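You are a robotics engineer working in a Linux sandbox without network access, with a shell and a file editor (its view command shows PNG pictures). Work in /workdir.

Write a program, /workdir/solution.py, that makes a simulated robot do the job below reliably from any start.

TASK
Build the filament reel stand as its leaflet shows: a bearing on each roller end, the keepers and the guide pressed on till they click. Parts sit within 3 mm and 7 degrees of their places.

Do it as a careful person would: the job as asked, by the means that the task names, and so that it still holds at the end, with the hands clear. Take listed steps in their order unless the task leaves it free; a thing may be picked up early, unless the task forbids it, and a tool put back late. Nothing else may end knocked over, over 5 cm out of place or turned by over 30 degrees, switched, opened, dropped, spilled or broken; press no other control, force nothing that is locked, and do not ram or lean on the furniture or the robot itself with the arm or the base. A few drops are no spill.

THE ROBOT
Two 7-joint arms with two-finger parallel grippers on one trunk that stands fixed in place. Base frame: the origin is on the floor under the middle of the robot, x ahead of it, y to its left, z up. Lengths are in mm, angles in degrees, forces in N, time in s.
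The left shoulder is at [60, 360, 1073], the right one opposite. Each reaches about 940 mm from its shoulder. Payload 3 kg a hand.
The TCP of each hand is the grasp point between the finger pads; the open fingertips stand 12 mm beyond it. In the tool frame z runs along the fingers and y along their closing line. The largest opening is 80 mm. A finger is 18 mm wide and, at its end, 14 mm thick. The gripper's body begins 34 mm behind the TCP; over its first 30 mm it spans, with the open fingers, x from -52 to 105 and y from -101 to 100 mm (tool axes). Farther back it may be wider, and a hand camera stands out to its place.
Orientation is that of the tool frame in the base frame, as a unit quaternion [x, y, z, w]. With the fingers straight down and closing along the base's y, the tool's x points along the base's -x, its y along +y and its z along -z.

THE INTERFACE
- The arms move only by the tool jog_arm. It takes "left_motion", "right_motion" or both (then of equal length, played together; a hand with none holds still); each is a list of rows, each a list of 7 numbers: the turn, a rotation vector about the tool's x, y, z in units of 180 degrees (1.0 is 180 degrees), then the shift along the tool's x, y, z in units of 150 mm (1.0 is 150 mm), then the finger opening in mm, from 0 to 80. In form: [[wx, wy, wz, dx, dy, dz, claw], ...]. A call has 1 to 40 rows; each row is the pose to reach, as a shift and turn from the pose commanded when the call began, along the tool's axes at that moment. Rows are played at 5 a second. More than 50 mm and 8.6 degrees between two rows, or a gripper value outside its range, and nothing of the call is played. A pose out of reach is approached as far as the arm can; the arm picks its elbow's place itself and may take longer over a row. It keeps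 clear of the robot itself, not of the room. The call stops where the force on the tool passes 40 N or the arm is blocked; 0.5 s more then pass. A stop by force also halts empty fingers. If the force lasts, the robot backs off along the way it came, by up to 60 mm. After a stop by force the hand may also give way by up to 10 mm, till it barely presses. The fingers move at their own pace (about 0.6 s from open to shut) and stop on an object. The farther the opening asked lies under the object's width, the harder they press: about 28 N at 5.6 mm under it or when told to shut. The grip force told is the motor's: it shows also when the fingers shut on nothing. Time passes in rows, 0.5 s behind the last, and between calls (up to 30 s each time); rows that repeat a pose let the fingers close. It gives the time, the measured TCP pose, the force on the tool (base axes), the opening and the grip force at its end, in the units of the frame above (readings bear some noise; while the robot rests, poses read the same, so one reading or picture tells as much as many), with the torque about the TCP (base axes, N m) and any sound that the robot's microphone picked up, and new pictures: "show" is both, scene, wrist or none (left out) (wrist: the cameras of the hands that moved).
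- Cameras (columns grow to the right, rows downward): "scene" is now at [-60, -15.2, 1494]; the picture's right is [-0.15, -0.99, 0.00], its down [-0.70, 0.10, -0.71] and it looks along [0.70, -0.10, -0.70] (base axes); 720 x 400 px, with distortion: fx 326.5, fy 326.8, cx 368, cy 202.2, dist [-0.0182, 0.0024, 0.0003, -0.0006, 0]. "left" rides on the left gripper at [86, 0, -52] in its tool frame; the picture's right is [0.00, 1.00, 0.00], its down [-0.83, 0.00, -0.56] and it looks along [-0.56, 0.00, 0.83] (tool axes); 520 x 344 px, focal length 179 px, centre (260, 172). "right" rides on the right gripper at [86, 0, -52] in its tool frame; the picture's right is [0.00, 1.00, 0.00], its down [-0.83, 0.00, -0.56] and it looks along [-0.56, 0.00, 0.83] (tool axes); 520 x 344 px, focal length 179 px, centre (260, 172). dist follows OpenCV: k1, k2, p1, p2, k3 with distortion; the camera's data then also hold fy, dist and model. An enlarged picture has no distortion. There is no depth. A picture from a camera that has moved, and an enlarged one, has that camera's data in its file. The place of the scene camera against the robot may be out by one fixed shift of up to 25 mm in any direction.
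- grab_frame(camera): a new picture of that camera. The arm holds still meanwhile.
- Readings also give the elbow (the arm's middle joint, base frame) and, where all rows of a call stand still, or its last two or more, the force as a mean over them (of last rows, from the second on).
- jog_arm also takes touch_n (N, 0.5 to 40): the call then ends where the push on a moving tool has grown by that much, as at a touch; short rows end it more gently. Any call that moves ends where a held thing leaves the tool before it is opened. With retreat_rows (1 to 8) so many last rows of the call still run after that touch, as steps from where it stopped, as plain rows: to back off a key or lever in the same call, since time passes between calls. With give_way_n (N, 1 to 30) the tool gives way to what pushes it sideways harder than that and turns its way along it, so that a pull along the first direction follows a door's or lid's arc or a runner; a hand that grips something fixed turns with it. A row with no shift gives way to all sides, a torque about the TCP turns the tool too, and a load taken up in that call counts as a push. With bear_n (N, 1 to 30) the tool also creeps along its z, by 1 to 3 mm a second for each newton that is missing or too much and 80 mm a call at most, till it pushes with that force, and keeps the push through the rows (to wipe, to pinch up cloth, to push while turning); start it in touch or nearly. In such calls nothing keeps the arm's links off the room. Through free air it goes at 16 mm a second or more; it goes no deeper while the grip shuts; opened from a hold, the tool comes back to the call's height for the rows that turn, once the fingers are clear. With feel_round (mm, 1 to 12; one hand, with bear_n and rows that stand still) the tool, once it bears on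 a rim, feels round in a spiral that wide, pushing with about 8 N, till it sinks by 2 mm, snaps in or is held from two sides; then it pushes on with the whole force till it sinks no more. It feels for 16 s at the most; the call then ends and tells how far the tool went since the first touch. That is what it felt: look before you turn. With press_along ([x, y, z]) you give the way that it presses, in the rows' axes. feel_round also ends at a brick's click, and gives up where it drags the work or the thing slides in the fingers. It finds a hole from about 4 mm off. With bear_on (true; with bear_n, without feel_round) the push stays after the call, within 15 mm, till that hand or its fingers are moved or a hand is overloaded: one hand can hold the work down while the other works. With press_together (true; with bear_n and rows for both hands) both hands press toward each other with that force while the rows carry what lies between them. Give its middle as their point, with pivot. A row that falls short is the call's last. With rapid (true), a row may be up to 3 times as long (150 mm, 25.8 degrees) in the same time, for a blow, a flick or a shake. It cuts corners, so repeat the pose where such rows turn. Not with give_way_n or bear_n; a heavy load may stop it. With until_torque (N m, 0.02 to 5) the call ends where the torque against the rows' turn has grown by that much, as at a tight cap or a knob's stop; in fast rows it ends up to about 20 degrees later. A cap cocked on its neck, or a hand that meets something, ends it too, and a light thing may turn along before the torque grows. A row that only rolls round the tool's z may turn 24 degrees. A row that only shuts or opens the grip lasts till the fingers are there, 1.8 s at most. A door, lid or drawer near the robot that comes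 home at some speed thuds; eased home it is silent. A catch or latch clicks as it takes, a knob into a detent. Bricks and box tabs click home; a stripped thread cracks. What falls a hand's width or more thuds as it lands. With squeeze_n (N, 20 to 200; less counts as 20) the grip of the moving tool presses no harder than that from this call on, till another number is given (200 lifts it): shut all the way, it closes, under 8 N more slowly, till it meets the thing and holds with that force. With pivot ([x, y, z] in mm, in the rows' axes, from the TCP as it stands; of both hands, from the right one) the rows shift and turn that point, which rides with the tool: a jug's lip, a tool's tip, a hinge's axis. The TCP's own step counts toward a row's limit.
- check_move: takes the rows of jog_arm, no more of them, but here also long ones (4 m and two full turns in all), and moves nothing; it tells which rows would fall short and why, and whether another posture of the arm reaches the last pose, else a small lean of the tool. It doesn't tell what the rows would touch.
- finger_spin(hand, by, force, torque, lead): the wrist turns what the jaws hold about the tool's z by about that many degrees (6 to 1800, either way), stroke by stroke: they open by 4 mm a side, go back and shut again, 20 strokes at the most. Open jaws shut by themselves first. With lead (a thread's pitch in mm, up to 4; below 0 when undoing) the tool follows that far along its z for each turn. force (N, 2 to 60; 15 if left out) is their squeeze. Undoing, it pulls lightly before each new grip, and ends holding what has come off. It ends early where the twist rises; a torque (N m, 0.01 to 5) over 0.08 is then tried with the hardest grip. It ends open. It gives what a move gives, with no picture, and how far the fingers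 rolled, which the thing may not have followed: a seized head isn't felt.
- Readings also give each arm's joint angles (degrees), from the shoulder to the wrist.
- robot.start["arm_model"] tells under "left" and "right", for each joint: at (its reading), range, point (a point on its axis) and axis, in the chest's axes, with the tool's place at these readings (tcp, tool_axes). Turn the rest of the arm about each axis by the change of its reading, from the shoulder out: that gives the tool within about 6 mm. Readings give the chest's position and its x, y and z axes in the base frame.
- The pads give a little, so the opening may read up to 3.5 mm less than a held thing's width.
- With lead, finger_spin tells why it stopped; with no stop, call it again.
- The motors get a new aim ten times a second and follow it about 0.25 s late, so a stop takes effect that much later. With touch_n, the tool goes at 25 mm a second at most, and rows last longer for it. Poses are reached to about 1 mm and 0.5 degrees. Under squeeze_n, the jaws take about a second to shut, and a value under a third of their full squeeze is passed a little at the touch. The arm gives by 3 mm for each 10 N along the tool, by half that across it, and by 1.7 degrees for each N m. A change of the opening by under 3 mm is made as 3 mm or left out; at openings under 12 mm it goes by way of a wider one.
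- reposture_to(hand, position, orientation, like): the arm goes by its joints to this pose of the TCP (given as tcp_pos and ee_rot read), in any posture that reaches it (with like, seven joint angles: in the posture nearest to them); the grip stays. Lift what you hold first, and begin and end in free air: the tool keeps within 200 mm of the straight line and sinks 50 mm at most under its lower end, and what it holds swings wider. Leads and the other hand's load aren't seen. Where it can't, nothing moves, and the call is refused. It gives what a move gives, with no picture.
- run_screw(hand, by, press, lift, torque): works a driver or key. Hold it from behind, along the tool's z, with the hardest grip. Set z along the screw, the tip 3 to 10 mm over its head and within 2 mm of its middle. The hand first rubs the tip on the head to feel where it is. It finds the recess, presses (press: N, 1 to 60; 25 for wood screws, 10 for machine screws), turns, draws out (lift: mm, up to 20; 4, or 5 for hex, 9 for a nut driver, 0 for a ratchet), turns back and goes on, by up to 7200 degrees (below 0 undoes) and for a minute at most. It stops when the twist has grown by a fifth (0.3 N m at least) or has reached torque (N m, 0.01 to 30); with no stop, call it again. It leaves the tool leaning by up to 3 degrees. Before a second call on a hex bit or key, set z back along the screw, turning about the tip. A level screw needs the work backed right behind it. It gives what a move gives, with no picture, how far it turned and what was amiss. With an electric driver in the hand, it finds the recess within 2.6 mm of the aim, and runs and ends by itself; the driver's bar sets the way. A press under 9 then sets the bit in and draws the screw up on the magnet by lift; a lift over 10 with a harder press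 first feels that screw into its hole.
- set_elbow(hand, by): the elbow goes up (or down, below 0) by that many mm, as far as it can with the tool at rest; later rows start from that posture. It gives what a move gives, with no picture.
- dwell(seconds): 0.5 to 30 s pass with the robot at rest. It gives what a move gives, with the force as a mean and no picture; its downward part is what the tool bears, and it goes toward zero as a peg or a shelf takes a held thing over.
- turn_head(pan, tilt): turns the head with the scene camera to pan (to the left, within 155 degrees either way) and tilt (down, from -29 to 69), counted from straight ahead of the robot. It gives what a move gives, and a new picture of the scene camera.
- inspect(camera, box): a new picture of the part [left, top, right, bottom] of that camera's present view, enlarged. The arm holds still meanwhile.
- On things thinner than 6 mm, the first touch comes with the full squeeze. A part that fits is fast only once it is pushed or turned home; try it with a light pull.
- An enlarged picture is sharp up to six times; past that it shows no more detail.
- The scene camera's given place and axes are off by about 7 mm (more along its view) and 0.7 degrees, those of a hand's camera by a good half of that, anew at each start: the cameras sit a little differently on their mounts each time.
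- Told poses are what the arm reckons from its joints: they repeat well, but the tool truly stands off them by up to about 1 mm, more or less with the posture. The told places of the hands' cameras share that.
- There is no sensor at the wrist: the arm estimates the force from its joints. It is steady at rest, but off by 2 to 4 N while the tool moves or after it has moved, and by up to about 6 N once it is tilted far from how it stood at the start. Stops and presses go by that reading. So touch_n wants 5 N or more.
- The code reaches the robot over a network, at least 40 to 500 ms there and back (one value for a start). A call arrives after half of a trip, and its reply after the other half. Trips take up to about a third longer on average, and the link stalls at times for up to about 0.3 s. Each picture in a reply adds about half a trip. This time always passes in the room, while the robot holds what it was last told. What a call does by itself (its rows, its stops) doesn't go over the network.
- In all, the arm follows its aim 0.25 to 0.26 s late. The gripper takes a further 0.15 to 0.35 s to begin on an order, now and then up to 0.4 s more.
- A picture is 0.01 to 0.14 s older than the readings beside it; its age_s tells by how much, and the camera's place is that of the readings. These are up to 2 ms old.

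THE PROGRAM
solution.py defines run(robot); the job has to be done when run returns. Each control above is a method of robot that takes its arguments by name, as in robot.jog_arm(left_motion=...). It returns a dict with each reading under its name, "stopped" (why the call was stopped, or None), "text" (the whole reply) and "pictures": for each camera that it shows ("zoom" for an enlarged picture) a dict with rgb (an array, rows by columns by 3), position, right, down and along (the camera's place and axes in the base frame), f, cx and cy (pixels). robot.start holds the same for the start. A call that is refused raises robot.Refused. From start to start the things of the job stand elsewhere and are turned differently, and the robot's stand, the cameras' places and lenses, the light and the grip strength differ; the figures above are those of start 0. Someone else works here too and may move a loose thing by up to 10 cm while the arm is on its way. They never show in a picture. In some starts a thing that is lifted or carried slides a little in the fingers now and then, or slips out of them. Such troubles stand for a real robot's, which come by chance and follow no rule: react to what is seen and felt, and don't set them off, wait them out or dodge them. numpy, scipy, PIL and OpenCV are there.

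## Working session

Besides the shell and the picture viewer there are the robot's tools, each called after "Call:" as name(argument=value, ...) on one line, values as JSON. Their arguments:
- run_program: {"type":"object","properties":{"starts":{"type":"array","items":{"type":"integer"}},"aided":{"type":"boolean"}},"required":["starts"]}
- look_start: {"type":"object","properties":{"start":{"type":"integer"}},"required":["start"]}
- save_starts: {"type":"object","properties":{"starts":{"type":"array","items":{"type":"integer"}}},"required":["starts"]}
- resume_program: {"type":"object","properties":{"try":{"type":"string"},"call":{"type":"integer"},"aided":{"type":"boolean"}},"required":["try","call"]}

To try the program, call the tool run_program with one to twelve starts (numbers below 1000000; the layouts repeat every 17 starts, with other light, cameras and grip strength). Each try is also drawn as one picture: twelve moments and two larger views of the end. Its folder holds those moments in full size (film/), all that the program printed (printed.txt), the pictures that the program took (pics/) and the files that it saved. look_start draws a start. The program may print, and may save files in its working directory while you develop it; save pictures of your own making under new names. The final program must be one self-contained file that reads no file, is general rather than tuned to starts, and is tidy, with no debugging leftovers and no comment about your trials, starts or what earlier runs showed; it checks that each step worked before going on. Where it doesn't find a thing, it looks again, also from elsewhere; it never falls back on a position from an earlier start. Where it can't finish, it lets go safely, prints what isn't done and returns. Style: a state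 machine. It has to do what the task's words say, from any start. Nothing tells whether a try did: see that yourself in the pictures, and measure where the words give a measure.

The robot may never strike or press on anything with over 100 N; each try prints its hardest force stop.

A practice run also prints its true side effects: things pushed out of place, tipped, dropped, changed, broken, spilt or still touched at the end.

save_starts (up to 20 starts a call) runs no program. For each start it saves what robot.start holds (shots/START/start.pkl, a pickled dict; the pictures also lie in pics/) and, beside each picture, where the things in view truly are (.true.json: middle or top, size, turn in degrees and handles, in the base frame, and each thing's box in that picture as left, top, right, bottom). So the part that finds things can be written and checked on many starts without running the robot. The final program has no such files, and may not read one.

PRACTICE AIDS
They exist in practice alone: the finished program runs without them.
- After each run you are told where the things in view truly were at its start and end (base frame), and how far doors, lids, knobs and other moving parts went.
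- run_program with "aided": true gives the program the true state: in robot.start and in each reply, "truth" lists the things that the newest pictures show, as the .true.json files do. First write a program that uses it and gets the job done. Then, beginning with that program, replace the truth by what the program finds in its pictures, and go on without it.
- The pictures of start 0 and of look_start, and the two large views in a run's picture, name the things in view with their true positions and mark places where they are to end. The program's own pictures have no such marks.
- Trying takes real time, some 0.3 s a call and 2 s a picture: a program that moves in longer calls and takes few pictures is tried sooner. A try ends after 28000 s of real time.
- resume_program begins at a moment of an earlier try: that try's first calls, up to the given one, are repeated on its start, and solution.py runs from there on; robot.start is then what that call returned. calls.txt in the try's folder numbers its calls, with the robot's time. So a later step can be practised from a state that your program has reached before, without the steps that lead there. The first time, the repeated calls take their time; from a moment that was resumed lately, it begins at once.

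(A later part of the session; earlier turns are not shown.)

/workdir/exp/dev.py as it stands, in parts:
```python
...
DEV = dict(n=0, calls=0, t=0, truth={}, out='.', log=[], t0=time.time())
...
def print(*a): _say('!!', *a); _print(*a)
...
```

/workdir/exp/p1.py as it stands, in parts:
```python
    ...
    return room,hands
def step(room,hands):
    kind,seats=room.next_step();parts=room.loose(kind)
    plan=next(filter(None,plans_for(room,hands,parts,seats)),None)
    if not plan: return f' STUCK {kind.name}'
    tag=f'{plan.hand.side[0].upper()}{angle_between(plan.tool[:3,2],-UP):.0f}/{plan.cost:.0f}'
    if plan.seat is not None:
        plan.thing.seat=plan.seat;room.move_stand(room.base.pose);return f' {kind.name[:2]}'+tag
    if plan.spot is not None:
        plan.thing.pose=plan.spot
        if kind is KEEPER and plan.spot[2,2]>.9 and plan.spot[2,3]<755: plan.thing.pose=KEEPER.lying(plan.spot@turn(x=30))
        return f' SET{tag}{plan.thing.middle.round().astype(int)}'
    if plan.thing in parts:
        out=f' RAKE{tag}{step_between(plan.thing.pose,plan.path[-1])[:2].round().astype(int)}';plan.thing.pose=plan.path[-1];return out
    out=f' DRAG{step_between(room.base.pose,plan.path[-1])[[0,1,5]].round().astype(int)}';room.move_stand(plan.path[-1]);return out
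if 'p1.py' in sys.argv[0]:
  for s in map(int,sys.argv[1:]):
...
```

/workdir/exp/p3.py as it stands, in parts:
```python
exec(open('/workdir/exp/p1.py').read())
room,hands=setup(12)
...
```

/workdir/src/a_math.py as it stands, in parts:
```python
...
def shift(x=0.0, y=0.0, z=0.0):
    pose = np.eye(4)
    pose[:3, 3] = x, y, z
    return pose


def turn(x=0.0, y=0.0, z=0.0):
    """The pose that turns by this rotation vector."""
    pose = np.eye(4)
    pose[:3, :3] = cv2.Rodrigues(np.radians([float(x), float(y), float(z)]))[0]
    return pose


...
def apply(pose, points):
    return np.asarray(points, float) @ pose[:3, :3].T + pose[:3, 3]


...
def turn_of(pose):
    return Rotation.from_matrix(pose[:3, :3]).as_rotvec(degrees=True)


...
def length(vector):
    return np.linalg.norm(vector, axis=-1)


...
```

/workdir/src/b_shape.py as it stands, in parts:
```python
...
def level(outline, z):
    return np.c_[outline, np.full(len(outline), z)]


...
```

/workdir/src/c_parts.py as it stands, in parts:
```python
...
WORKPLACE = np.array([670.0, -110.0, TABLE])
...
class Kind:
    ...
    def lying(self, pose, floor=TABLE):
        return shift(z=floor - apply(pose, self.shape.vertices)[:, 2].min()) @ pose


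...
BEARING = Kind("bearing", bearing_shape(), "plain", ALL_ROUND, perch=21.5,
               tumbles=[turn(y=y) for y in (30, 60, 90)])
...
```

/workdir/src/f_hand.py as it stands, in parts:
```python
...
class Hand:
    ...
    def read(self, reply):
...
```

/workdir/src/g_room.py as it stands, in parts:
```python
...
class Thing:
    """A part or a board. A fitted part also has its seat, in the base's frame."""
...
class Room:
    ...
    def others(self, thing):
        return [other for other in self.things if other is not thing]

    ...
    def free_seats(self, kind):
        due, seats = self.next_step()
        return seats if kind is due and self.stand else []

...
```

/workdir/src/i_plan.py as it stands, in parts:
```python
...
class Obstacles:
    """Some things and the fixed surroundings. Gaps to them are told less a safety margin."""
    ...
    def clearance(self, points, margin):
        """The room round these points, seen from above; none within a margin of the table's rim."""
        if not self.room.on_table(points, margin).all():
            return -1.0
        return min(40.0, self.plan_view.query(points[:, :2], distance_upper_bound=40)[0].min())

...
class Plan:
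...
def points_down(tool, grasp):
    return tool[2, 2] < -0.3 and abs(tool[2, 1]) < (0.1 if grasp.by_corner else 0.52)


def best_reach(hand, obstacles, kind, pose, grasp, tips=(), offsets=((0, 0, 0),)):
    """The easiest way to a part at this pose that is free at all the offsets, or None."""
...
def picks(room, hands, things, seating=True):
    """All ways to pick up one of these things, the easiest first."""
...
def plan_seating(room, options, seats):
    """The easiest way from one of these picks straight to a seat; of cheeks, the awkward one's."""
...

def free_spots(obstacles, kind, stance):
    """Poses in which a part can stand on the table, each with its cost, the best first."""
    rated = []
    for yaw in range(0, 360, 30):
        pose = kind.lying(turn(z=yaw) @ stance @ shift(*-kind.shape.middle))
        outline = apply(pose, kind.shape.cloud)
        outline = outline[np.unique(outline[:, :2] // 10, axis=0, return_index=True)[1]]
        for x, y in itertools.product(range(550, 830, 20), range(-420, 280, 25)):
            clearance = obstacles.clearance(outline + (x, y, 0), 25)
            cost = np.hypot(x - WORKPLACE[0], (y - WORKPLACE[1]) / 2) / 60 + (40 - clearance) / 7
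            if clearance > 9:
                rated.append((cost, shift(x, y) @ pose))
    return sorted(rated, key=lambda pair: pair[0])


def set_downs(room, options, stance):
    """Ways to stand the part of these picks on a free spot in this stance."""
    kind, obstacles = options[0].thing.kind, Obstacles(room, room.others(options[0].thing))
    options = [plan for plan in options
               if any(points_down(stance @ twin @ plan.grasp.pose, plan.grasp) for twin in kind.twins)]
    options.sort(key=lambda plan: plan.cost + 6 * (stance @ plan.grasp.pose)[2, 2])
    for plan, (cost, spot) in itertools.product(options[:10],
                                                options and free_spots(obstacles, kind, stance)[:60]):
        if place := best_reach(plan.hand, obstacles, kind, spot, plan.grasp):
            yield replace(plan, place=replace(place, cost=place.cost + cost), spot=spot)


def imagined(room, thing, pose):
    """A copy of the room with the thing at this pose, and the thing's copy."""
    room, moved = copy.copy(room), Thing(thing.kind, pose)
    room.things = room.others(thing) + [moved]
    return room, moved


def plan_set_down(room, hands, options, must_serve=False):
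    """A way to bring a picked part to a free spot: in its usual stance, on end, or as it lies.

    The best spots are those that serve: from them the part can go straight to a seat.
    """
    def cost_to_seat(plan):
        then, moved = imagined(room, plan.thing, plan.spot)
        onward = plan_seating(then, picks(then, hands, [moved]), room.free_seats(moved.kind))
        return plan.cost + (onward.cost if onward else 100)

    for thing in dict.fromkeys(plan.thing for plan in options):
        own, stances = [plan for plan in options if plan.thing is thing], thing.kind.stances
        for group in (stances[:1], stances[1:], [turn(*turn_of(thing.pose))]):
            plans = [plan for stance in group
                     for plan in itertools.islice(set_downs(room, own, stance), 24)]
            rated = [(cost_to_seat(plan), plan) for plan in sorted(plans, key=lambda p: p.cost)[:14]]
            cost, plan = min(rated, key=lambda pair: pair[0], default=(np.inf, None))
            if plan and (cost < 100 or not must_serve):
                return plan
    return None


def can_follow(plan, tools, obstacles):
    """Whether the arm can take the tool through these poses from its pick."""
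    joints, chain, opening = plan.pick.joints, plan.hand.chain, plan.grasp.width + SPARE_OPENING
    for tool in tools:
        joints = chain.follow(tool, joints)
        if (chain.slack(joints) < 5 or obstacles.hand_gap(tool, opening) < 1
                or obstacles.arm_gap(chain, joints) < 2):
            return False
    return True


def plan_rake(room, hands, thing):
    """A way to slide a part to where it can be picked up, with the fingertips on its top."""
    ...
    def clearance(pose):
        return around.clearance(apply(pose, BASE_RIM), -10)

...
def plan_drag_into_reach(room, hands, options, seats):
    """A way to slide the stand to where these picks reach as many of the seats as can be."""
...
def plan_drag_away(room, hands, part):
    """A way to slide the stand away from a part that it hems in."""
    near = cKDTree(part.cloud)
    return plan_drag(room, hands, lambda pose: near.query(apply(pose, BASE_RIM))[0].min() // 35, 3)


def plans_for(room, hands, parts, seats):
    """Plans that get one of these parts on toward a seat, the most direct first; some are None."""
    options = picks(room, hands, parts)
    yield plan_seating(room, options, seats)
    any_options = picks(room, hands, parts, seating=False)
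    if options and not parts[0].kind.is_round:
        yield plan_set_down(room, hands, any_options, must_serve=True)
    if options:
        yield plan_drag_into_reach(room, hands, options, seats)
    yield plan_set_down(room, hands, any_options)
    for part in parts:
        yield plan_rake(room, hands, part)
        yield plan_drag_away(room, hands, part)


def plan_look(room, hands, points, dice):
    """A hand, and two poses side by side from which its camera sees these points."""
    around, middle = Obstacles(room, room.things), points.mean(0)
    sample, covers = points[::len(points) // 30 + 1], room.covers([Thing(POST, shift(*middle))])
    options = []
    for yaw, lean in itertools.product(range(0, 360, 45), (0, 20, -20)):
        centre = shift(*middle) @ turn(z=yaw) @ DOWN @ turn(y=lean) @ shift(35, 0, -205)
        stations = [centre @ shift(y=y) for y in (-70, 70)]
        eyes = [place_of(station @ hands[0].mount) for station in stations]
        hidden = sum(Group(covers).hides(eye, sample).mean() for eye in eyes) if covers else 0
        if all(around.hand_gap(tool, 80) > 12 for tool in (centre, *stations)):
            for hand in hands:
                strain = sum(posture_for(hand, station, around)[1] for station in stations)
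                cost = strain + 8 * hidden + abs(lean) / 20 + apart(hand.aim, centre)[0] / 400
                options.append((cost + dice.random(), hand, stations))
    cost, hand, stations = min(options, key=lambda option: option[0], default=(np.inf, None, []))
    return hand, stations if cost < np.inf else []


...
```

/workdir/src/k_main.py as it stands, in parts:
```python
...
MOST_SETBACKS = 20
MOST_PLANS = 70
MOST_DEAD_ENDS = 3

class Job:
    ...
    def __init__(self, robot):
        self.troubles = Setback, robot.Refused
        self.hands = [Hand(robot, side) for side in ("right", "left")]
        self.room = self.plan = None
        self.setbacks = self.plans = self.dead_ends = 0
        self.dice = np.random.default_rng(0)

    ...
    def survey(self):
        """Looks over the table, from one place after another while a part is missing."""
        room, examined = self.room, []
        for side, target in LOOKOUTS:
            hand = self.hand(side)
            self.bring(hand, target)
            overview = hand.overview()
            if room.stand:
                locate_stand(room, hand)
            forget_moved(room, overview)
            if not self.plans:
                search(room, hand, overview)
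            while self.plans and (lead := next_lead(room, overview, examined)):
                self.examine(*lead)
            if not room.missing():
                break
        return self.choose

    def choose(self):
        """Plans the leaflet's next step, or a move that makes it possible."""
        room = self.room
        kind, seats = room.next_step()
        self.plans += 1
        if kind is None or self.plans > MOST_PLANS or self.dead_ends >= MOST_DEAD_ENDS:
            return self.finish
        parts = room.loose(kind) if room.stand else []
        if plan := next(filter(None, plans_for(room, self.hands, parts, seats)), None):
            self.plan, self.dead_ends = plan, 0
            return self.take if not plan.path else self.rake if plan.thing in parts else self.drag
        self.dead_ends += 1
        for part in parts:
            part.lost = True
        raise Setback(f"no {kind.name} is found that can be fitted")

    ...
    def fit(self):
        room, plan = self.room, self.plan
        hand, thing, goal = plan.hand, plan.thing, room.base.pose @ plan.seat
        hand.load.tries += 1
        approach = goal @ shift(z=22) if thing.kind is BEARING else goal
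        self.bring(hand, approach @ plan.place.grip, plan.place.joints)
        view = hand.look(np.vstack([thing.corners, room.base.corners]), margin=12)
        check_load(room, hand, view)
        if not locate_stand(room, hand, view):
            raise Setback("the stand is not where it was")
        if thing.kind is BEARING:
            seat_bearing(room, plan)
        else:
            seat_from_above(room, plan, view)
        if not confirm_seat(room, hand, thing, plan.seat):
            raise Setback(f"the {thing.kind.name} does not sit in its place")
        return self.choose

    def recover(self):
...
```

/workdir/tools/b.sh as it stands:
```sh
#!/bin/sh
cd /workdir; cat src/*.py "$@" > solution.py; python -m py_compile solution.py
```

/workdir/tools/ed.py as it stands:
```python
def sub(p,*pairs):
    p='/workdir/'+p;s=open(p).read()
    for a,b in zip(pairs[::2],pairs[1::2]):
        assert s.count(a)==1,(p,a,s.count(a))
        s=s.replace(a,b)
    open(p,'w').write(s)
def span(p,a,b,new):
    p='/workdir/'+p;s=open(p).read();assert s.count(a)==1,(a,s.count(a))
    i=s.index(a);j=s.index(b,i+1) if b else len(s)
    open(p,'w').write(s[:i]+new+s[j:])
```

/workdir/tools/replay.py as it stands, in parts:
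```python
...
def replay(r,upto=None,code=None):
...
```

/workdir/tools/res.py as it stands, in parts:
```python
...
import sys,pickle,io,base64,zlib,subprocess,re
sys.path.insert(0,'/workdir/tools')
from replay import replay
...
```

```bash
cd /workdir && python - <<'E'
import sys; sys.path.insert(0,'tools')
from ed import *
span('src/i_plan.py','def free_spots','def imagined','''def free_spots(obstacles, kind, stance):
    """Poses in which a part can stand on the table, each with its cost, the best first."""
    rated, places = [], level(np.mgrid[550:830:20, -420:280:25].reshape(2, -1).T, 0)
    for yaw in [0] if kind is BEARING else range(0, 360, 30):
        pose = kind.lying(turn(z=yaw) @ stance @ shift(*-kind.shape.middle))
        outline = apply(pose, kind.shape.cloud)
        outline = outline[np.unique(outline[:, :2] // 10, axis=0, return_index=True)[1]]
        clearances = np.array([obstacles.clearance(outline + place, 25) for place in places])
        costs = length((places - WORKPLACE) * (1, 0.5, 0)) / 60 + (40 - clearances) / 7
        costs[clearances < 9] = np.inf
        while costs.min() < np.inf:
            best = places[costs.argmin()]
            rated.append((costs.min(), shift(*best) @ pose))
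            costs[length(places - best) < 45] = np.inf
    return sorted(rated, key=lambda pair: pair[0])


def set_downs(room, options, stance):
    """Ways to stand the part of these picks on a free spot in this stance."""
    kind, obstacles = options[0].thing.kind, Obstacles(room, room.others(options[0].thing))
    options = [plan for plan in options if any(
        points_down(stance @ twin @ plan.grasp.pose, plan.grasp) for twin in kind.twins)]
    options.sort(key=lambda plan: plan.cost + 6 * (stance @ plan.grasp.pose)[2, 2])
    spots = free_spots(obstacles, kind, stance) if options else []
    for plan, (cost, spot) in itertools.product(options[:10], spots[:60]):
        if place := best_reach(plan.hand, obstacles, kind, spot, plan.grasp):
            yield replace(plan, place=replace(place, cost=place.cost + cost), spot=spot)


''')
span('src/i_plan.py','def plan_set_down','def can_follow','''def plan_set_down(room, hands, options, must_serve=False):
    """A way to bring a picked part to a free spot: in its usual stance, on end, or as it lies.

    The best spots are those that serve: from them the part can go straight to a seat.
    The next best are those where it can at least be taken with a grasp that seats it.
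    """
    def rating(plan):
        then, moved = imagined(room, plan.thing, plan.spot)
        repicks = picks(then, hands, [moved])
        onward = plan_seating(then, repicks, room.free_seats(moved.kind))
        return not onward, not repicks, plan.cost + (onward or next(iter(repicks), plan)).cost

    for thing in dict.fromkeys(plan.thing for plan in options):
        own, stances = [plan for plan in options if plan.thing is thing], thing.kind.stances
        for group in (stances[:1], stances[1:], [turn(*turn_of(thing.pose))]):
            plans = [plan for stance in group
                     for plan in itertools.islice(set_downs(room, own, stance), 30)]
            plans.sort(key=lambda plan: plan.cost)
            plan = min(plans[:30 if thing.kind.is_round else 16], key=rating, default=None)
            if plan and not (must_serve and rating(plan)[0]):
                return plan
    return None


''')
span('src/i_plan.py','def plans_for','def plan_look','''def is_idle(plan):
    """Whether a set-down would leave the part much as it lies."""
    thing, spot = plan.thing, Thing(plan.thing.kind, plan.spot)
    return cKDTree(thing.cloud - thing.middle).query(spot.cloud - spot.middle)[0].max() < 10 and length(spot.middle - thing.middle) < 15


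def plans_for(room, hands, parts, seats):
    """Plans that get one of these parts on toward a seat, the most direct first; some are None."""
    options = picks(room, hands, parts)
    yield plan_seating(room, options, seats)
    any_options = picks(room, hands, parts, seating=False)
    if options and not parts[0].kind.is_round:
        yield plan_set_down(room, hands, any_options, must_serve=True)
    if options:
        yield plan_drag_into_reach(room, hands, options, seats)
    if (plan := plan_set_down(room, hands, any_options)) and not is_idle(plan):
        yield plan
    for part in parts:
        if not any(plan.thing is part for plan in any_options):
            yield plan_rake(room, hands, part)
        yield plan_drag_away(room, hands, part)


''')
sub('src/i_plan.py','''    thing, spot = plan.thing, Thing(plan.thing.kind, plan.spot)
    return cKDTree(thing.cloud - thing.middle).query(spot.cloud - spot.middle)[0].max() < 10 and length(spot.middle - thing.middle) < 15
''','''    return cKDTree(plan.thing.cloud).query(Thing(plan.thing.kind, plan.spot).cloud)[0].max() < 12
''')
sub('src/k_main.py','MOST_PLANS = 70\n','MOST_PLANS_PER_PART = 14\n',
'self.setbacks = self.plans = self.dead_ends = 0','self.setbacks = self.plans = self.dead_ends = 0\n        self.untouched = True',
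'if not self.plans:\n','if self.untouched:\n','while self.plans and (lead','while not self.untouched and (lead',
'        self.plans += 1\n','        self.plans, self.untouched = self.plans + 1, False\n','self.plans > MOST_PLANS ','self.plans > MOST_PLANS_PER_PART ',
'''does not sit in its place")
''','''does not sit in its place")
        self.plans = 0
''')
E
cat > exp/r5.py <<'E'
import sys; sys.path.insert(0,'/workdir/tools')
from replay import *
G=replay(sys.argv[1],int(sys.argv[2])); G.pop('print'); exec(open('/workdir/src/i_plan.py').read(),G); globals().update(G)
job=DEV['job'];room=job.room;hands=job.hands
src=open('/workdir/exp/p1.py').read(); exec(src[src.index('def step'):src.index("if 'p1.py'")])
for i in range(int(sys.argv[3])):
    t=time.time();print(step(room,hands),round(time.time()-t))
E
python exp/r5.py 032_start11 315 4
```

```text
 SETR0/2[610  30 743] 9
 DRAG[-3 -3 13] 4
 beR50/6 0
 keR0/0 1
```

```bash
cd /workdir && (timeout 560 python exp/p2.py bearing 2 1 3 4 6 7 9 11 12 13 16 > /tmp/p2.txt 2>&1 &  timeout 560 python exp/p2.py cheek 2 0 1 2 3 4 5 6 7 8 9; wait; cat /tmp/p2.txt) | sed -E 's/\[[ 0-9-]+ [0-9-]+ +-?[0-9]+\]//2g'
```

```text
0.0 [815 -96 746] -103: chR0/0 SETR30/6 chR60/5 8s
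0.1 [663 -265 746] 2: SETR20/7 chL70/5 8s
1.0 [853 -89 746] -101: chR0/0 RAKER25/2[-29 -8] SETR20/12 chR60/5 7s
1.1 [650 -252 746] -18: SETR20/5 chR70/4 5s
2.0 [860 -116 746] -104: chR0/0 SETR40/9 chR70/5 5s
2.1 [697 -253 746] 6: SETR30/7 chR70/4 5s
3.0 [877 -160 746] -115: chR0/0 SETR40/7 chR70/5 7s
3.1 [602 -357 746] 11: SETR30/6 chR60/4 5s
4.0 [867 -80 746] -122: chR0/0 SETR40/6 chL70/5 7s
4.1 [739 -282 746] 1: SETR30/6 chR70/4 5s
5.0 [863 -220 746] -103: chR0/0 SETR40/9 chL70/4 5s
5.1 [730 -356 746] -3: SETR20/7 chL70/4 5s
6.0 [807 -119 746] -82: chR0/0 SETR20/7 chR70/5 7s
6.1 [654 -252 746] 8: SETR20/5 chL70/4 5s
7.0 [875 -132 746] -79: chR0/0 RAKER25/3[-70 -121] SETR30/6 chR70/4 8s
7.1 [740 -265 746] 3: SETR20/6 chL70/5 6s
8.0 [834 -64 746] -60: chR0/0 SETL40/7 chL70/4 7s
8.1 [724 -260 746] -33: SETR20/6 chL60/4 6s
9.0 [765 -46 746] -88: chR0/0 SETR0/11 SETR30/6 chR70/4 7s
9.1 [760 -240 746] 2: SETR20/6 chR70/4 5s
1.0 [637 136 753] 128: beL55/4 beR55/4 DRAG beR55/4 beR55/5 7s
1.1 [602 136 753] -18: beL55/4 DRAG beR55/4 beR55/5 5s
3.0 [616 27 753] -57: beR55/4 beL55/5 DRAG beR55/4 beR50/6 7s
3.1 [548 48 743] 80: beL55/5 DRAG beR55/4 beR50/6 5s
4.0 [597 166 743] -175: beL55/4 beL55/4 beR55/9 DRAG beR50/6 6s
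4.1 [649 211 753] -169: beL55/4 beR55/9 DRAG beR50/6 5s
6.0 [704 92 753] -17: beR55/4 beL60/4 beL60/7 DRAG beR50/5 6s
6.1 [633 86 753] 80: beL60/4 beL60/7 SETR0/3 DRAG beR50/6 13s
7.0 [644 144 753] -142: beR55/4 beR55/5 DRAG beL55/4 beL55/6 7s
7.1 [563 148 753] 123: beR55/5 DRAG beL55/4 beL55/6 6s
9.0 [646 67 753] 105: beR60/5 DRAG beR55/3 beL55/4 DRAG beL50/5 12s
9.1 [626 149 753] 177: DRAG beR55/3 beL55/4 beL55/6 6s
11.0 [724 153 753] -102: beR55/4 beL55/4 beL60/4 SETL0/3 DRAG beR50/6 14s
11.1 [692 220 753] -61: beL55/4 beL60/5 DRAG beL55/4 5s
12.0 [643 86 753] 143: beL55/4 beR60/6 DRAG beL55/4 beL55/6 7s
12.1 [634 122 753] 3: beR60/6 DRAG beL55/4 beL55/6 6s
13.0 [644 167 753] -81: beL55/4 beR60/6 beR60/7 DRAG beL50/7 6s
13.1 [659 74 753] 101: beR60/6 beR60/7 DRAG beL55/6 6s
16.0 [637 76 743] 54: beR55/4 beR55/4 beL55/4 SETR0/2 DRAG beR50/5 15s
16.1 [534 96 743] 111: beR55/4 beL55/4 DRAG beL50/6 5s
```

```bash
cd /workdir && tools/b.sh exp/dev.py
```

```text
(no output)
```

Call:
run_program(starts=[100,101,102,103,104,105,106,107,108,109])

```text
start 100: the program ran to its end; ended at 596 s after 333 calls; force stops 0; side effects: none; picture: runs/033_start100/film.png
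truly, at the start (base frame, mm): reel stand base middle [686.0, -123.0, 751.0], turned 175.0 degrees; side cheek middle [860.0, -26.0, 764.0], turned -103.0 degrees; side cheek middle [709.0, -309.0, 764.0], turned 14.0 degrees; reel roller middle [738.0, 160.0, 770.0], turned -86.0 degrees; black-sealed bearing middle [571.0, 145.0, 761.0], turned -86.0 degrees; black-sealed bearing middle [576.0, 81.0, 761.0], turned -86.0 degrees; reel roller middle [743.0, 90.0, 770.0], turned -86.0 degrees; black-sealed bearing middle [626.0, 149.0, 761.0], turned -86.0 degrees; black-sealed bearing middle [631.0, 85.0, 761.0], turned -86.0 degrees; guide post middle [843.0, -222.0, 767.0], turned -86.0 degrees; bearing keeper middle [733.0, -382.0, 761.0], turned -8.0 degrees; bearing keeper middle [726.0, -429.0, 761.0], turned -8.0 degrees; filament guide middle [907.0, -335.0, 754.0], turned -82.0 degrees; keeper board middle [730.0, -407.0, 750.0], turned -98.0 degrees; roller parts board middle [679.0, 121.0, 752.0], turned -86.0 degrees
truly, at the end (base frame, mm): reel stand base middle [683.0, -148.0, 751.0], turned 180.0 degrees; side cheek middle [700.0, -100.0, 771.0], turned 0.0 degrees; side cheek middle [700.0, -196.0, 771.0], turned 180.0 degrees; reel roller middle [755.0, -149.0, 774.0], turned 0.0 degrees; black-sealed bearing middle [645.0, -97.0, 773.0], turned 180.0 degrees; black-sealed bearing middle [755.0, -199.0, 773.0], turned 180.0 degrees; reel roller middle [645.0, -149.0, 774.0], turned 180.0 degrees; black-sealed bearing middle [755.0, -97.0, 774.0], turned 180.0 degrees; black-sealed bearing middle [645.0, -199.0, 773.0], turned 180.0 degrees; guide post middle [594.0, -148.0, 775.0], turned -90.0 degrees; bearing keeper middle [700.0, -198.0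, 789.0], turned 180.0 degrees; bearing keeper middle [700.0, -98.0, 789.0], turned 0.0 degrees; filament guide middle [594.0, -148.0, 808.0], turned 0.0 degrees
The stand is built.
real 828s cpu 36s

start 101: the program ran to its end; ended at 637 s after 359 calls; force stops 0; side effects: none; picture: runs/033_start101/film.png
truly, at the start (base frame, mm): reel stand base middle [672.0, -109.0, 751.0], turned 118.0 degrees; side cheek middle [857.0, -114.0, 764.0], turned -96.0 degrees; side cheek middle [653.0, -257.0, 764.0], turned 0.0 degrees; reel roller middle [767.0, 169.0, 770.0], turned -104.0 degrees; black-sealed bearing middle [604.0, 205.0, 761.0], turned -104.0 degrees; black-sealed bearing middle [589.0, 143.0, 761.0], turned -104.0 degrees; reel roller middle [750.0, 101.0, 770.0], turned -104.0 degrees; black-sealed bearing middle [657.0, 192.0, 761.0], turned -104.0 degrees; black-sealed bearing middle [642.0, 130.0, 761.0], turned -104.0 degrees; guide post middle [850.0, -357.0, 767.0], turned 4.0 degrees; bearing keeper middle [664.0, -346.0, 761.0], turned 12.0 degrees; bearing keeper middle [675.0, -393.0, 761.0], turned 12.0 degrees; filament guide middle [906.0, -317.0, 754.0], turned 97.0 degrees; keeper board middle [670.0, -371.0, 750.0], turned -78.0 degrees; roller parts board middle [698.0, 149.0, 752.0], turned -104.0 degrees
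truly, at the end (base frame, mm): reel stand base middle [662.0, -133.0, 751.0], turned 180.0 degrees; side cheek middle [680.0, -85.0, 771.0], turned 0.0 degrees; side cheek middle [679.0, -181.0, 771.0], turned 180.0 degrees; reel roller middle [735.0, -132.0, 774.0], turned 180.0 degrees; black-sealed bearing middle [625.0, -82.0, 774.0], turned 4.0 degrees; black-sealed bearing middle [734.0, -184.0, 773.0], turned 180.0 degrees; reel roller middle [625.0, -132.0, 774.0], turned 180.0 degrees; black-sealed bearing middle [735.0, -82.0, 773.0], turned 0.0 degrees; black-sealed bearing middle [624.0, -184.0, 773.0], turned 180.0 degrees; guide post middle [573.0, -133.0, 775.0], turned 0.0 degrees; bearing keeper middle [679.0, -183.0, 789.0], turned 180.0 degrees; bearing keeper middle [680.0, -83.0, 789.0], turned 0.0 degrees; filament guide middle [573.0, -133.0, 808.0], turned 180.0 degrees
The stand is built.
real 872s cpu 43s

start 102: the program ran to its end; ended at 645 s after 349 calls; force stops 0; side effects: none; picture: runs/033_start102/film.png
truly, at the start (base frame, mm): reel stand base middle [635.0, -92.0, 751.0], turned 112.0 degrees; side cheek middle [799.0, -99.0, 764.0], turned -104.0 degrees; side cheek middle [652.0, -251.0, 764.0], turned -7.0 degrees; reel roller middle [790.0, 222.0, 770.0], turned -63.0 degrees; black-sealed bearing middle [642.0, 145.0, 761.0], turned -63.0 degrees; black-sealed bearing middle [671.0, 87.0, 761.0], turned -63.0 degrees; reel roller middle [822.0, 159.0, 770.0], turned -63.0 degrees; black-sealed bearing middle [692.0, 169.0, 761.0], turned -63.0 degrees; black-sealed bearing middle [720.0, 112.0, 761.0], turned -63.0 degrees; guide post middle [851.0, -265.0, 767.0], turned -145.0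 degrees; bearing keeper middle [651.0, -323.0, 761.0], turned -10.0 degrees; bearing keeper middle [643.0, -371.0, 761.0], turned -10.0 degrees; filament guide middle [772.0, -399.0, 754.0], turned 51.0 degrees; keeper board middle [647.0, -349.0, 750.0], turned -100.0 degrees; roller parts board middle [751.0, 163.0, 752.0], turned -63.0 degrees; sun gear middle [827.0, 408.0, 780.0], turned -90.0 degrees
truly, at the end (base frame, mm): reel stand base middle [635.0, -116.0, 751.0], turned 179.0 degrees; side cheek middle [653.0, -68.0, 771.0], turned -1.0 degrees; side cheek middle [651.0, -164.0, 771.0], turned 179.0 degrees; reel roller middle [597.0, -116.0, 774.0], turned -1.0 degrees; black-sealed bearing middle [708.0, -67.0, 774.0], turned -1.0 degrees; black-sealed bearing middle [600.0, -188.0, 743.0], turned 159.0 degrees; reel roller middle [707.0, -118.0, 774.0], turned -1.0 degrees; black-sealed bearing middle [598.0, -65.0, 773.0], turned 179.0 degrees; black-sealed bearing middle [596.0, -166.0, 773.0], turned 179.0 degrees; guide post middle [546.0, -114.0, 775.0], turned 179.0 degrees; bearing keeper middle [651.0, -166.0, 789.0], turned 179.0 degrees; bearing keeper middle [653.0, -66.0, 789.0], turned -1.0 degrees; filament guide middle [546.0, -114.0, 808.0], turned -1.0 degrees
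Setback: the right arm finds no way to its goal
Setback: the right arm finds no way to its goal
The stand is built.
real 837s cpu 38s

start 103: the program ran to its end; ended at 558 s after 396 calls; force stops 0; side effects: none; picture: runs/033_start103/film.png
truly, at the start (base frame, mm): reel stand base middle [703.0, -63.0, 751.0], turned 94.0 degrees; side cheek middle [833.0, -103.0, 764.0], turned -89.0 degrees; side cheek middle [634.0, -271.0, 764.0], turned -10.0 degrees; reel roller middle [745.0, 179.0, 770.0], turned -92.0 degrees; black-sealed bearing middle [578.0, 182.0, 761.0], turned -92.0 degrees; black-sealed bearing middle [575.0, 118.0, 761.0], turned -92.0 degrees; reel roller middle [742.0, 109.0, 770.0], turned -92.0 degrees; black-sealed bearing middle [633.0, 180.0, 761.0], turned -92.0 degrees; black-sealed bearing middle [630.0, 116.0, 761.0], turned -92.0 degrees; guide post middle [774.0, -379.0, 767.0], turned 164.0 degrees; bearing keeper middle [656.0, -343.0, 761.0], turned 0.0 degrees; bearing keeper middle [655.0, -391.0, 761.0], turned 0.0 degrees; filament guide middle [778.0, -298.0, 754.0], turned -61.0 degrees; keeper board middle [656.0, -368.0, 750.0], turned -90.0 degrees; roller parts board middle [681.0, 146.0, 752.0], turned -92.0 degrees
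truly, at the end (base frame, mm): reel stand base middle [690.0, -94.0, 751.0], turned 0.0 degrees; side cheek middle [673.0, -142.0, 771.0], turned 180.0 degrees; side cheek middle [673.0, -46.0, 771.0], turned 0.0 degrees; reel roller middle [618.0, -95.0, 774.0], turned -180.0 degrees; black-sealed bearing middle [728.0, -145.0, 773.0], turned -180.0 degrees; black-sealed bearing middle [728.0, -43.0, 773.0], turned -179.0 degrees; reel roller middle [728.0, -95.0, 774.0], turned 180.0 degrees; black-sealed bearing middle [618.0, -145.0, 773.0], turned 180.0 degrees; black-sealed bearing middle [618.0, -43.0, 773.0], turned 0.0 degrees; guide post middle [779.0, -94.0, 775.0], turned -90.0 degrees; bearing keeper middle [673.0, -144.0, 789.0], turned 180.0 degrees; bearing keeper middle [673.0, -44.0, 789.0], turned 0.0 degrees; filament guide middle [779.0, -94.0, 808.0], turned 180.0 degrees
Setback: the cheek left the right hand
Setback: the keeper does not go home
The stand is built.
real 828s cpu 45s

start 104: the program ran to its end; ended at 495 s after 333 calls; force stops 0; side effects: none; picture: runs/033_start104/film.png
truly, at the start (base frame, mm): reel stand base middle [702.0, -87.0, 751.0], turned 58.0 degrees; side cheek middle [873.0, -123.0, 764.0], turned -106.0 degrees; side cheek middle [672.0, -255.0, 764.0], turned 4.0 degrees; reel roller middle [826.0, 189.0, 770.0], turned -81.0 degrees; black-sealed bearing middle [661.0, 161.0, 761.0], turned -81.0 degrees; black-sealed bearing middle [671.0, 97.0, 761.0], turned -81.0 degrees; reel roller middle [837.0, 120.0, 770.0], turned -81.0 degrees; black-sealed bearing middle [716.0, 169.0, 761.0], turned -81.0 degrees; black-sealed bearing middle [725.0, 106.0, 761.0], turned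 -81.0 degrees; guide post middle [567.0, -44.0, 767.0], turned 179.0 degrees; bearing keeper middle [645.0, -337.0, 761.0], turned -12.0 degrees; bearing keeper middle [636.0, -384.0, 761.0], turned -12.0 degrees; filament guide middle [768.0, -337.0, 754.0], turned 28.0 degrees; keeper board middle [640.0, -363.0, 750.0], turned -102.0 degrees; roller parts board middle [770.0, 145.0, 752.0], turned -81.0 degrees; sun gear middle [827.0, 408.0, 780.0], turned -90.0 degrees
truly, at the end (base frame, mm): reel stand base middle [695.0, -114.0, 751.0], turned 2.0 degrees; side cheek middle [680.0, -162.0, 771.0], turned -178.0 degrees; side cheek middle [677.0, -66.0, 771.0], turned 2.0 degrees; reel roller middle [733.0, -111.0, 774.0], turned -178.0 degrees; black-sealed bearing middle [622.0, -65.0, 773.0], turned 2.0 degrees; black-sealed bearing middle [735.0, -162.0, 773.0], turned -178.0 degrees; reel roller middle [623.0, -115.0, 774.0], turned -178.0 degrees; black-sealed bearing middle [732.0, -61.0, 773.0], turned -178.0 degrees; black-sealed bearing middle [625.0, -166.0, 773.0], turned -178.0 degrees; guide post middle [784.0, -111.0, 775.0], turned -88.0 degrees; bearing keeper middle [680.0, -164.0, 789.0], turned -178.0 degrees; bearing keeper middle [677.0, -64.0, 789.0], turned 2.0 degrees; filament guide middle [784.0, -111.0, 808.0], turned 2.0 degrees
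The stand is built.
real 708s cpu 36s

start 105: the program ran to its end; ended at 538 s after 388 calls; force stops 0; side effects: none; picture: runs/033_start105/film.png
truly, at the start (base frame, mm): reel stand base middle [654.0, -179.0, 751.0], turned -54.0 degrees; side cheek middle [878.0, -159.0, 764.0], turned -112.0 degrees; side cheek middle [622.0, -348.0, 764.0], turned 16.0 degrees; reel roller middle [755.0, 90.0, 770.0], turned -93.0 degrees; black-sealed bearing middle [588.0, 94.0, 761.0], turned -93.0 degrees; black-sealed bearing middle [585.0, 30.0, 761.0], turned -93.0 degrees; reel roller middle [752.0, 20.0, 770.0], turned -93.0 degrees; black-sealed bearing middle [643.0, 92.0, 761.0], turned -93.0 degrees; black-sealed bearing middle [640.0, 28.0, 761.0], turned -93.0 degrees; guide post middle [866.0, -288.0, 767.0], turned 113.0 degrees; bearing keeper middle [679.0, -425.0, 761.0], turned 7.0 degrees; bearing keeper middle [685.0, -473.0, 761.0], turned 7.0 degrees; filament guide middle [814.0, -523.0, 754.0], turned -115.0 degrees; roller parts board middle [691.0, 57.0, 752.0], turned -93.0 degrees; keeper board middle [682.0, -450.0, 750.0], turned -83.0 degrees
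truly, at the end (base frame, mm): reel stand base middle [640.0, -150.0, 751.0], turned -179.0 degrees; side cheek middle [658.0, -198.0, 771.0], turned -179.0 degrees; side cheek middle [656.0, -102.0, 771.0], turned 1.0 degrees; reel roller middle [602.0, -150.0, 774.0], turned 1.0 degrees; black-sealed bearing middle [713.0, -200.0, 773.0], turned -179.0 degrees; black-sealed bearing middle [603.0, -202.0, 774.0], turned -179.0 degrees; reel roller middle [712.0, -148.0, 774.0], turned -179.0 degrees; black-sealed bearing middle [711.0, -98.0, 774.0], turned 178.0 degrees; black-sealed bearing middle [601.0, -100.0, 774.0], turned -177.0 degrees; guide post middle [551.0, -151.0, 775.0], turned 91.0 degrees; bearing keeper middle [658.0, -200.0, 789.0], turned -179.0 degrees; bearing keeper middle [656.0, -100.0, 789.0], turned 1.0 degrees; filament guide middle [551.0, -151.0, 808.0], turned -178.0 degrees
Setback: the guide left the right hand
The stand is built.
real 786s cpu 41s

start 106: the program ran to its end; ended at 612 s after 419 calls; force stops 0; side effects: none; picture: runs/033_start106/film.png
truly, at the start (base frame, mm): reel stand base middle [670.0, -64.0, 751.0], turned -116.0 degrees; side cheek middle [878.0, -93.0, 764.0], turned -109.0 degrees; side cheek middle [753.0, -285.0, 764.0], turned -1.0 degrees; reel roller middle [813.0, 196.0, 770.0], turned -88.0 degrees; black-sealed bearing middle [646.0, 188.0, 761.0], turned -88.0 degrees; black-sealed bearing middle [648.0, 124.0, 761.0], turned -88.0 degrees; reel roller middle [815.0, 126.0, 770.0], turned -88.0 degrees; black-sealed bearing middle [701.0, 190.0, 761.0], turned -88.0 degrees; black-sealed bearing middle [703.0, 126.0, 761.0], turned -88.0 degrees; guide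 post middle [779.0, -248.0, 767.0], turned 125.0 degrees; bearing keeper middle [689.0, -367.0, 761.0], turned 18.0 degrees; bearing keeper middle [703.0, -413.0, 761.0], turned 18.0 degrees; filament guide middle [898.0, -272.0, 754.0], turned 20.0 degrees; keeper board middle [696.0, -392.0, 750.0], turned -72.0 degrees; roller parts board middle [752.0, 159.0, 752.0], turned -88.0 degrees; sun gear middle [827.0, 408.0, 780.0], turned -90.0 degrees
truly, at the end (base frame, mm): reel stand base middle [702.0, -82.0, 751.0], turned -164.0 degrees; side cheek middle [732.0, -124.0, 771.0], turned -164.0 degrees; side cheek middle [705.0, -31.0, 771.0], turned 16.0 degrees; reel roller middle [772.0, -62.0, 774.0], turned -164.0 degrees; black-sealed bearing middle [652.0, -44.0, 773.0], turned 16.0 degrees; black-sealed bearing middle [786.0, -111.0, 773.0], turned 16.0 degrees; reel roller middle [666.0, -92.0, 774.0], turned -164.0 degrees; black-sealed bearing middle [757.0, -13.0, 773.0], turned 17.0 degrees; black-sealed bearing middle [680.0, -141.0, 774.0], turned 16.0 degrees; guide post middle [617.0, -107.0, 775.0], turned 106.0 degrees; bearing keeper middle [733.0, -125.0, 789.0], turned -164.0 degrees; bearing keeper middle [705.0, -30.0, 789.0], turned 16.0 degrees; filament guide middle [617.0, -107.0, 808.0], turned -164.0 degrees
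Setback: the bearing does not sit in its place
Setback: the keeper does not go home
The stand is built.
real 919s cpu 56s

start 107: the program ran to its end; ended at 874 s after 551 calls; force stops 0; side effects: none; picture: runs/033_start107/film.png
truly, at the start (base frame, mm): reel stand base middle [655.0, -211.0, 751.0], turned 104.0 degrees; side cheek middle [870.0, -236.0, 764.0], turned -110.0 degrees; side cheek middle [713.0, -382.0, 764.0], turned -10.0 degrees; reel roller middle [774.0, 105.0, 770.0], turned -61.0 degrees; black-sealed bearing middle [630.0, 21.0, 761.0], turned -61.0 degrees; black-sealed bearing middle [661.0, -35.0, 761.0], turned -61.0 degrees; reel roller middle [808.0, 44.0, 770.0], turned -61.0 degrees; black-sealed bearing middle [678.0, 48.0, 761.0], turned -61.0 degrees; black-sealed bearing middle [709.0, -8.0, 761.0], turned -61.0 degrees; guide post middle [826.0, -124.0, 767.0], turned 134.0 degrees; bearing keeper middle [692.0, -451.0, 761.0], turned 8.0 degrees; bearing keeper middle [699.0, -499.0, 761.0], turned 8.0 degrees; filament guide middle [770.0, -143.0, 754.0], turned -78.0 degrees; roller parts board middle [737.0, 44.0, 752.0], turned -61.0 degrees; sun gear middle [827.0, 308.0, 780.0], turned -90.0 degrees
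truly, at the end (base frame, mm): reel stand base middle [670.0, -222.0, 751.0], turned 1.0 degrees; side cheek middle [654.0, -270.0, 771.0], turned -179.0 degrees; side cheek middle [652.0, -174.0, 772.0], turned 1.0 degrees; reel roller middle [708.0, -220.0, 774.0], turned -179.0 degrees; black-sealed bearing middle [597.0, -172.0, 773.0], turned 1.0 degrees; black-sealed bearing middle [707.0, -170.0, 773.0], turned 0.0 degrees; reel roller middle [598.0, -222.0, 774.0], turned 1.0 degrees; black-sealed bearing middle [599.0, -274.0, 774.0], turned -179.0 degrees; black-sealed bearing middle [622.0, -191.0, 759.0], turned -170.0 degrees; guide post middle [826.0, -124.0, 767.0], turned 134.0 degrees; bearing keeper middle [692.0, -451.0, 761.0], turned 8.0 degrees; bearing keeper middle [699.0, -499.0, 761.0], turned 8.0 degrees; filament guide middle [770.0, -143.0, 754.0], turned -78.0 degrees
Setback: the right arm has no free way
Setback: the right arm has no free way
Setback: the right arm has no free way
Setback: the right arm finds no way to its goal
Setback: the right arm finds no way to its goal
Setback: the bearing left the right hand
Setback: no bearing is found that can be fitted
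Setback: no bearing is found that can be fitted
Setback: no bearing is found that can be fitted
Not done, still to be fitted: 1 x bearing, 2 x keeper, 1 x post, 1 x guide
real 1098s cpu 123s

start 108: the program ran to its end; ended at 495 s after 338 calls; force stops 0; side effects: none; picture: runs/033_start108/film.png
truly, at the start (base frame, mm): reel stand base middle [656.0, -101.0, 751.0], turned 168.0 degrees; side cheek middle [826.0, -116.0, 764.0], turned -78.0 degrees; side cheek middle [639.0, -262.0, 764.0], turned 0.0 degrees; reel roller middle [733.0, 180.0, 770.0], turned -64.0 degrees; black-sealed bearing middle [584.0, 103.0, 761.0], turned -64.0 degrees; black-sealed bearing middle [613.0, 45.0, 761.0], turned -64.0 degrees; reel roller middle [764.0, 117.0, 770.0], turned -64.0 degrees; black-sealed bearing middle [634.0, 127.0, 761.0], turned -64.0 degrees; black-sealed bearing middle [662.0, 70.0, 761.0], turned -64.0 degrees; guide post middle [696.0, -455.0, 767.0], turned -97.0 degrees; bearing keeper middle [772.0, -329.0, 761.0], turned -14.0 degrees; bearing keeper middle [760.0, -376.0, 761.0], turned -14.0 degrees; filament guide middle [805.0, -234.0, 754.0], turned -14.0 degrees; roller parts board middle [693.0, 121.0, 752.0], turned -64.0 degrees; keeper board middle [766.0, -354.0, 750.0], turned -104.0 degrees
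truly, at the end (base frame, mm): reel stand base middle [682.0, -97.0, 751.0], turned 180.0 degrees; side cheek middle [699.0, -49.0, 771.0], turned 0.0 degrees; side cheek middle [698.0, -145.0, 771.0], turned 180.0 degrees; reel roller middle [754.0, -97.0, 774.0], turned 0.0 degrees; black-sealed bearing middle [754.0, -47.0, 774.0], turned 0.0 degrees; black-sealed bearing middle [754.0, -148.0, 773.0], turned 180.0 degrees; reel roller middle [644.0, -97.0, 774.0], turned 0.0 degrees; black-sealed bearing middle [644.0, -46.0, 773.0], turned -180.0 degrees; black-sealed bearing middle [643.0, -148.0, 773.0], turned 180.0 degrees; guide post middle [593.0, -97.0, 775.0], turned 180.0 degrees; bearing keeper middle [698.0, -147.0, 789.0], turned 180.0 degrees; bearing keeper middle [699.0, -48.0, 789.0], turned 0.0 degrees; filament guide middle [593.0, -97.0, 808.0], turned 180.0 degrees
The stand is built.
real 733s cpu 37s

start 109: the program ran to its end; ended at 505 s after 311 calls; force stops 0; side effects: none; picture: runs/033_start109/film.png
truly, at the start (base frame, mm): reel stand base middle [677.0, -79.0, 751.0], turned -50.0 degrees; side cheek middle [859.0, -158.0, 764.0], turned -79.0 degrees; side cheek middle [725.0, -272.0, 764.0], turned -5.0 degrees; reel roller middle [755.0, 178.0, 770.0], turned -97.0 degrees; black-sealed bearing middle [588.0, 195.0, 761.0], turned -97.0 degrees; black-sealed bearing middle [581.0, 131.0, 761.0], turned -97.0 degrees; reel roller middle [746.0, 108.0, 770.0], turned -97.0 degrees; black-sealed bearing middle [643.0, 188.0, 761.0], turned -97.0 degrees; black-sealed bearing middle [635.0, 125.0, 761.0], turned -97.0 degrees; guide post middle [874.0, -391.0, 767.0], turned -108.0 degrees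; bearing keeper middle [677.0, -326.0, 761.0], turned -5.0 degrees; bearing keeper middle [673.0, -374.0, 761.0], turned -5.0 degrees; filament guide middle [783.0, -492.0, 754.0], turned 72.0 degrees; roller parts board middle [689.0, 150.0, 752.0], turned -97.0 degrees; keeper board middle [675.0, -352.0, 750.0], turned -95.0 degrees; sun gear middle [827.0, 408.0, 780.0], turned -90.0 degrees
truly, at the end (base frame, mm): reel stand base middle [670.0, -60.0, 751.0], turned 0.0 degrees; side cheek middle [654.0, -12.0, 771.0], turned 0.0 degrees; side cheek middle [653.0, -109.0, 772.0], turned 180.0 degrees; reel roller middle [708.0, -62.0, 774.0], turned -1.0 degrees; black-sealed bearing middle [598.0, -111.0, 773.0], turned 178.0 degrees; black-sealed bearing middle [708.0, -112.0, 773.0], turned -2.0 degrees; reel roller middle [598.0, -61.0, 774.0], turned -1.0 degrees; black-sealed bearing middle [709.0, -10.0, 773.0], turned -1.0 degrees; black-sealed bearing middle [730.0, -243.0, 751.0], turned -79.0 degrees; guide post middle [874.0, -391.0, 767.0], turned -108.0 degrees; bearing keeper middle [677.0, -326.0, 761.0], turned -5.0 degrees; bearing keeper middle [673.0, -374.0, 761.0], turned -5.0 degrees; filament guide middle [783.0, -492.0, 754.0], turned 72.0 degrees
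Setback: the right arm finds no way to its goal
Setback: the right arm finds no way to its goal
Setback: the right arm finds no way to its goal
Setback: no bearing is found that can be fitted
Setback: no bearing is found that can be fitted
Setback: no bearing is found that can be fitted
Not done, still to be fitted: 1 x bearing, 2 x keeper, 1 x post, 1 x guide
real 704s cpu 63s
```

```bash
cd /workdir; grep -E '== (take|drag|rake|rev|surv|set)|!!|refused|heard|sits be|miss' runs/033_start102/log.txt | sed -E 's/ +/ /g' | cut -c1-220 | tail -n +5
```

```text
c82 == take roller left at[819. 161. 773.] lean20 cost2.2 seat[-55. 0. 33.6] t148
c100 == take bearing right at[666. 85. 776.] lean55 cost3.8 seat[-55. 50.4 33.6] t184
c117 refused [669. 84.91 877.32] [ 581.15 -191.15 877.16] [ 34. 41.3 2.6 94.5 107.4 22.2 52.9] [ 45.88 20.04 -19.9 128.06 122.15 3.5 -114.71]
c119 refused [650.7 26.21 926.42] [ 589.81 -166.8 892.16] [ 30.3 28.9 2.2 107.8 104.9 25.4 53.5] [ 42.33 19.68 -13.28 125.97 114.83 -0.48 -106.41]
c121 refused [ 612.7 -96.89 1057.12] [ 607.12 -118.11 972.16] [ 23.7 2.4 -2. 127.7 85.5 33.2 68.3] [ -4.73 23.66 41.42 109.37 128.41 -24.76 -130.73]
!! Setback: the right arm finds no way to its goal
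c123 refused [ 612.6 -96.69 1056.92] [ 581.15 -191.15 842.16] [ 23.8 2.4 -2. 127.7 85.7 33.1 68.2] [ 48.81 25.66 -23.85 126.25 130.84 7.61 -121.66]
c125 refused [ 611.7 -100.69 1106.52] [ 589.81 -166.8 892.16] [ 23.3 -2.3 -2.1 127.3 77.5 34.3 77.4] [ 42.33 19.68 -13.28 125.97 114.83 -0.48 -106.41]
c128 refused [ 683.1 -100.99 1130.92] [ 607.12 -118.11 972.16] [ 9.4 6.6 18.1 115.1 93.7 8.8 -15.6] [ -4.73 23.66 41.42 109.37 128.41 -24.76 -130.73]
!! Setback: the right arm finds no way to its goal
c137 miss 0.0 [0.11 0.07 2.72] [ 0.31 -0.01 2.79]
c145 sits bearing #114 s0.86 m0.85 at[ 616.4 -175.6 773.1] d[ 0.7 0.13 -0.3 0.07 -0.04 -0.21]
c145 == take bearing right at[718. 110. 776.] lean55 cost4.5 seat[55. 50.4 33.6] t261
c171 miss 0.0 [ 0.09 -0.13 2.51] [0.23 0.4 2.58]
c179 sits bearing #126 s0.67 m0.67 at[573.7 -74.8 773.1] d[ 0.05 -0.3 -0.06 0.01 -0.12 -0.38]
c179 == drag cheek right at[685. -87. 782.] lean0 cost0.0 to[ 654. -114. 739. -0. -0. 180.] t324
c194 == take bearing left at[688. 176. 776.] lean55 cost3.3 seat[ 55. -50.4 33.6] t359
c218 miss 0.0 [ 0.08 -0.12 1.96] [ 0.46 -0.49 2.02]
c226 sits bearing #140 s0.83 m0.81 at[597. -65.9 773.6] d[-0.22 -1.16 -0.29 -0.08 0.13 0.15]
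c226 == take bearing left at[636. 145. 776.] lean55 cost5.2 seat[-55. -50.4 33.6] t417
c253 miss 0.0 [ 0.05 -0.21 2.17] [ 0.56 -0.16 2.25]
c261 sits bearing #152 s0.84 m0.83 at[707.2 -69. 774.2] d[ 0.05 -1.1 0.1 0.1 0.11 0.16]
c261 == take keeper right at[ 649. -322. 775.] lean0 cost0.1 seat[ 0. 48. 48.] t478
c279 heard: snap
c283 == take keeper right at[ 641. -369. 775.] lean0 cost0.2 seat[ -0. -48. 48.] t523
c301 heard: snap
c305 == take post right at[ 848. -263. 781.] lean10 cost1.6 seat[106. 0. 8.] t563
c325 == take guide right at[ 769. -397. 754.] lean0 cost0.9 seat[106. 0. 54.] t600
c342 heard: snap
!! The stand is built.
```

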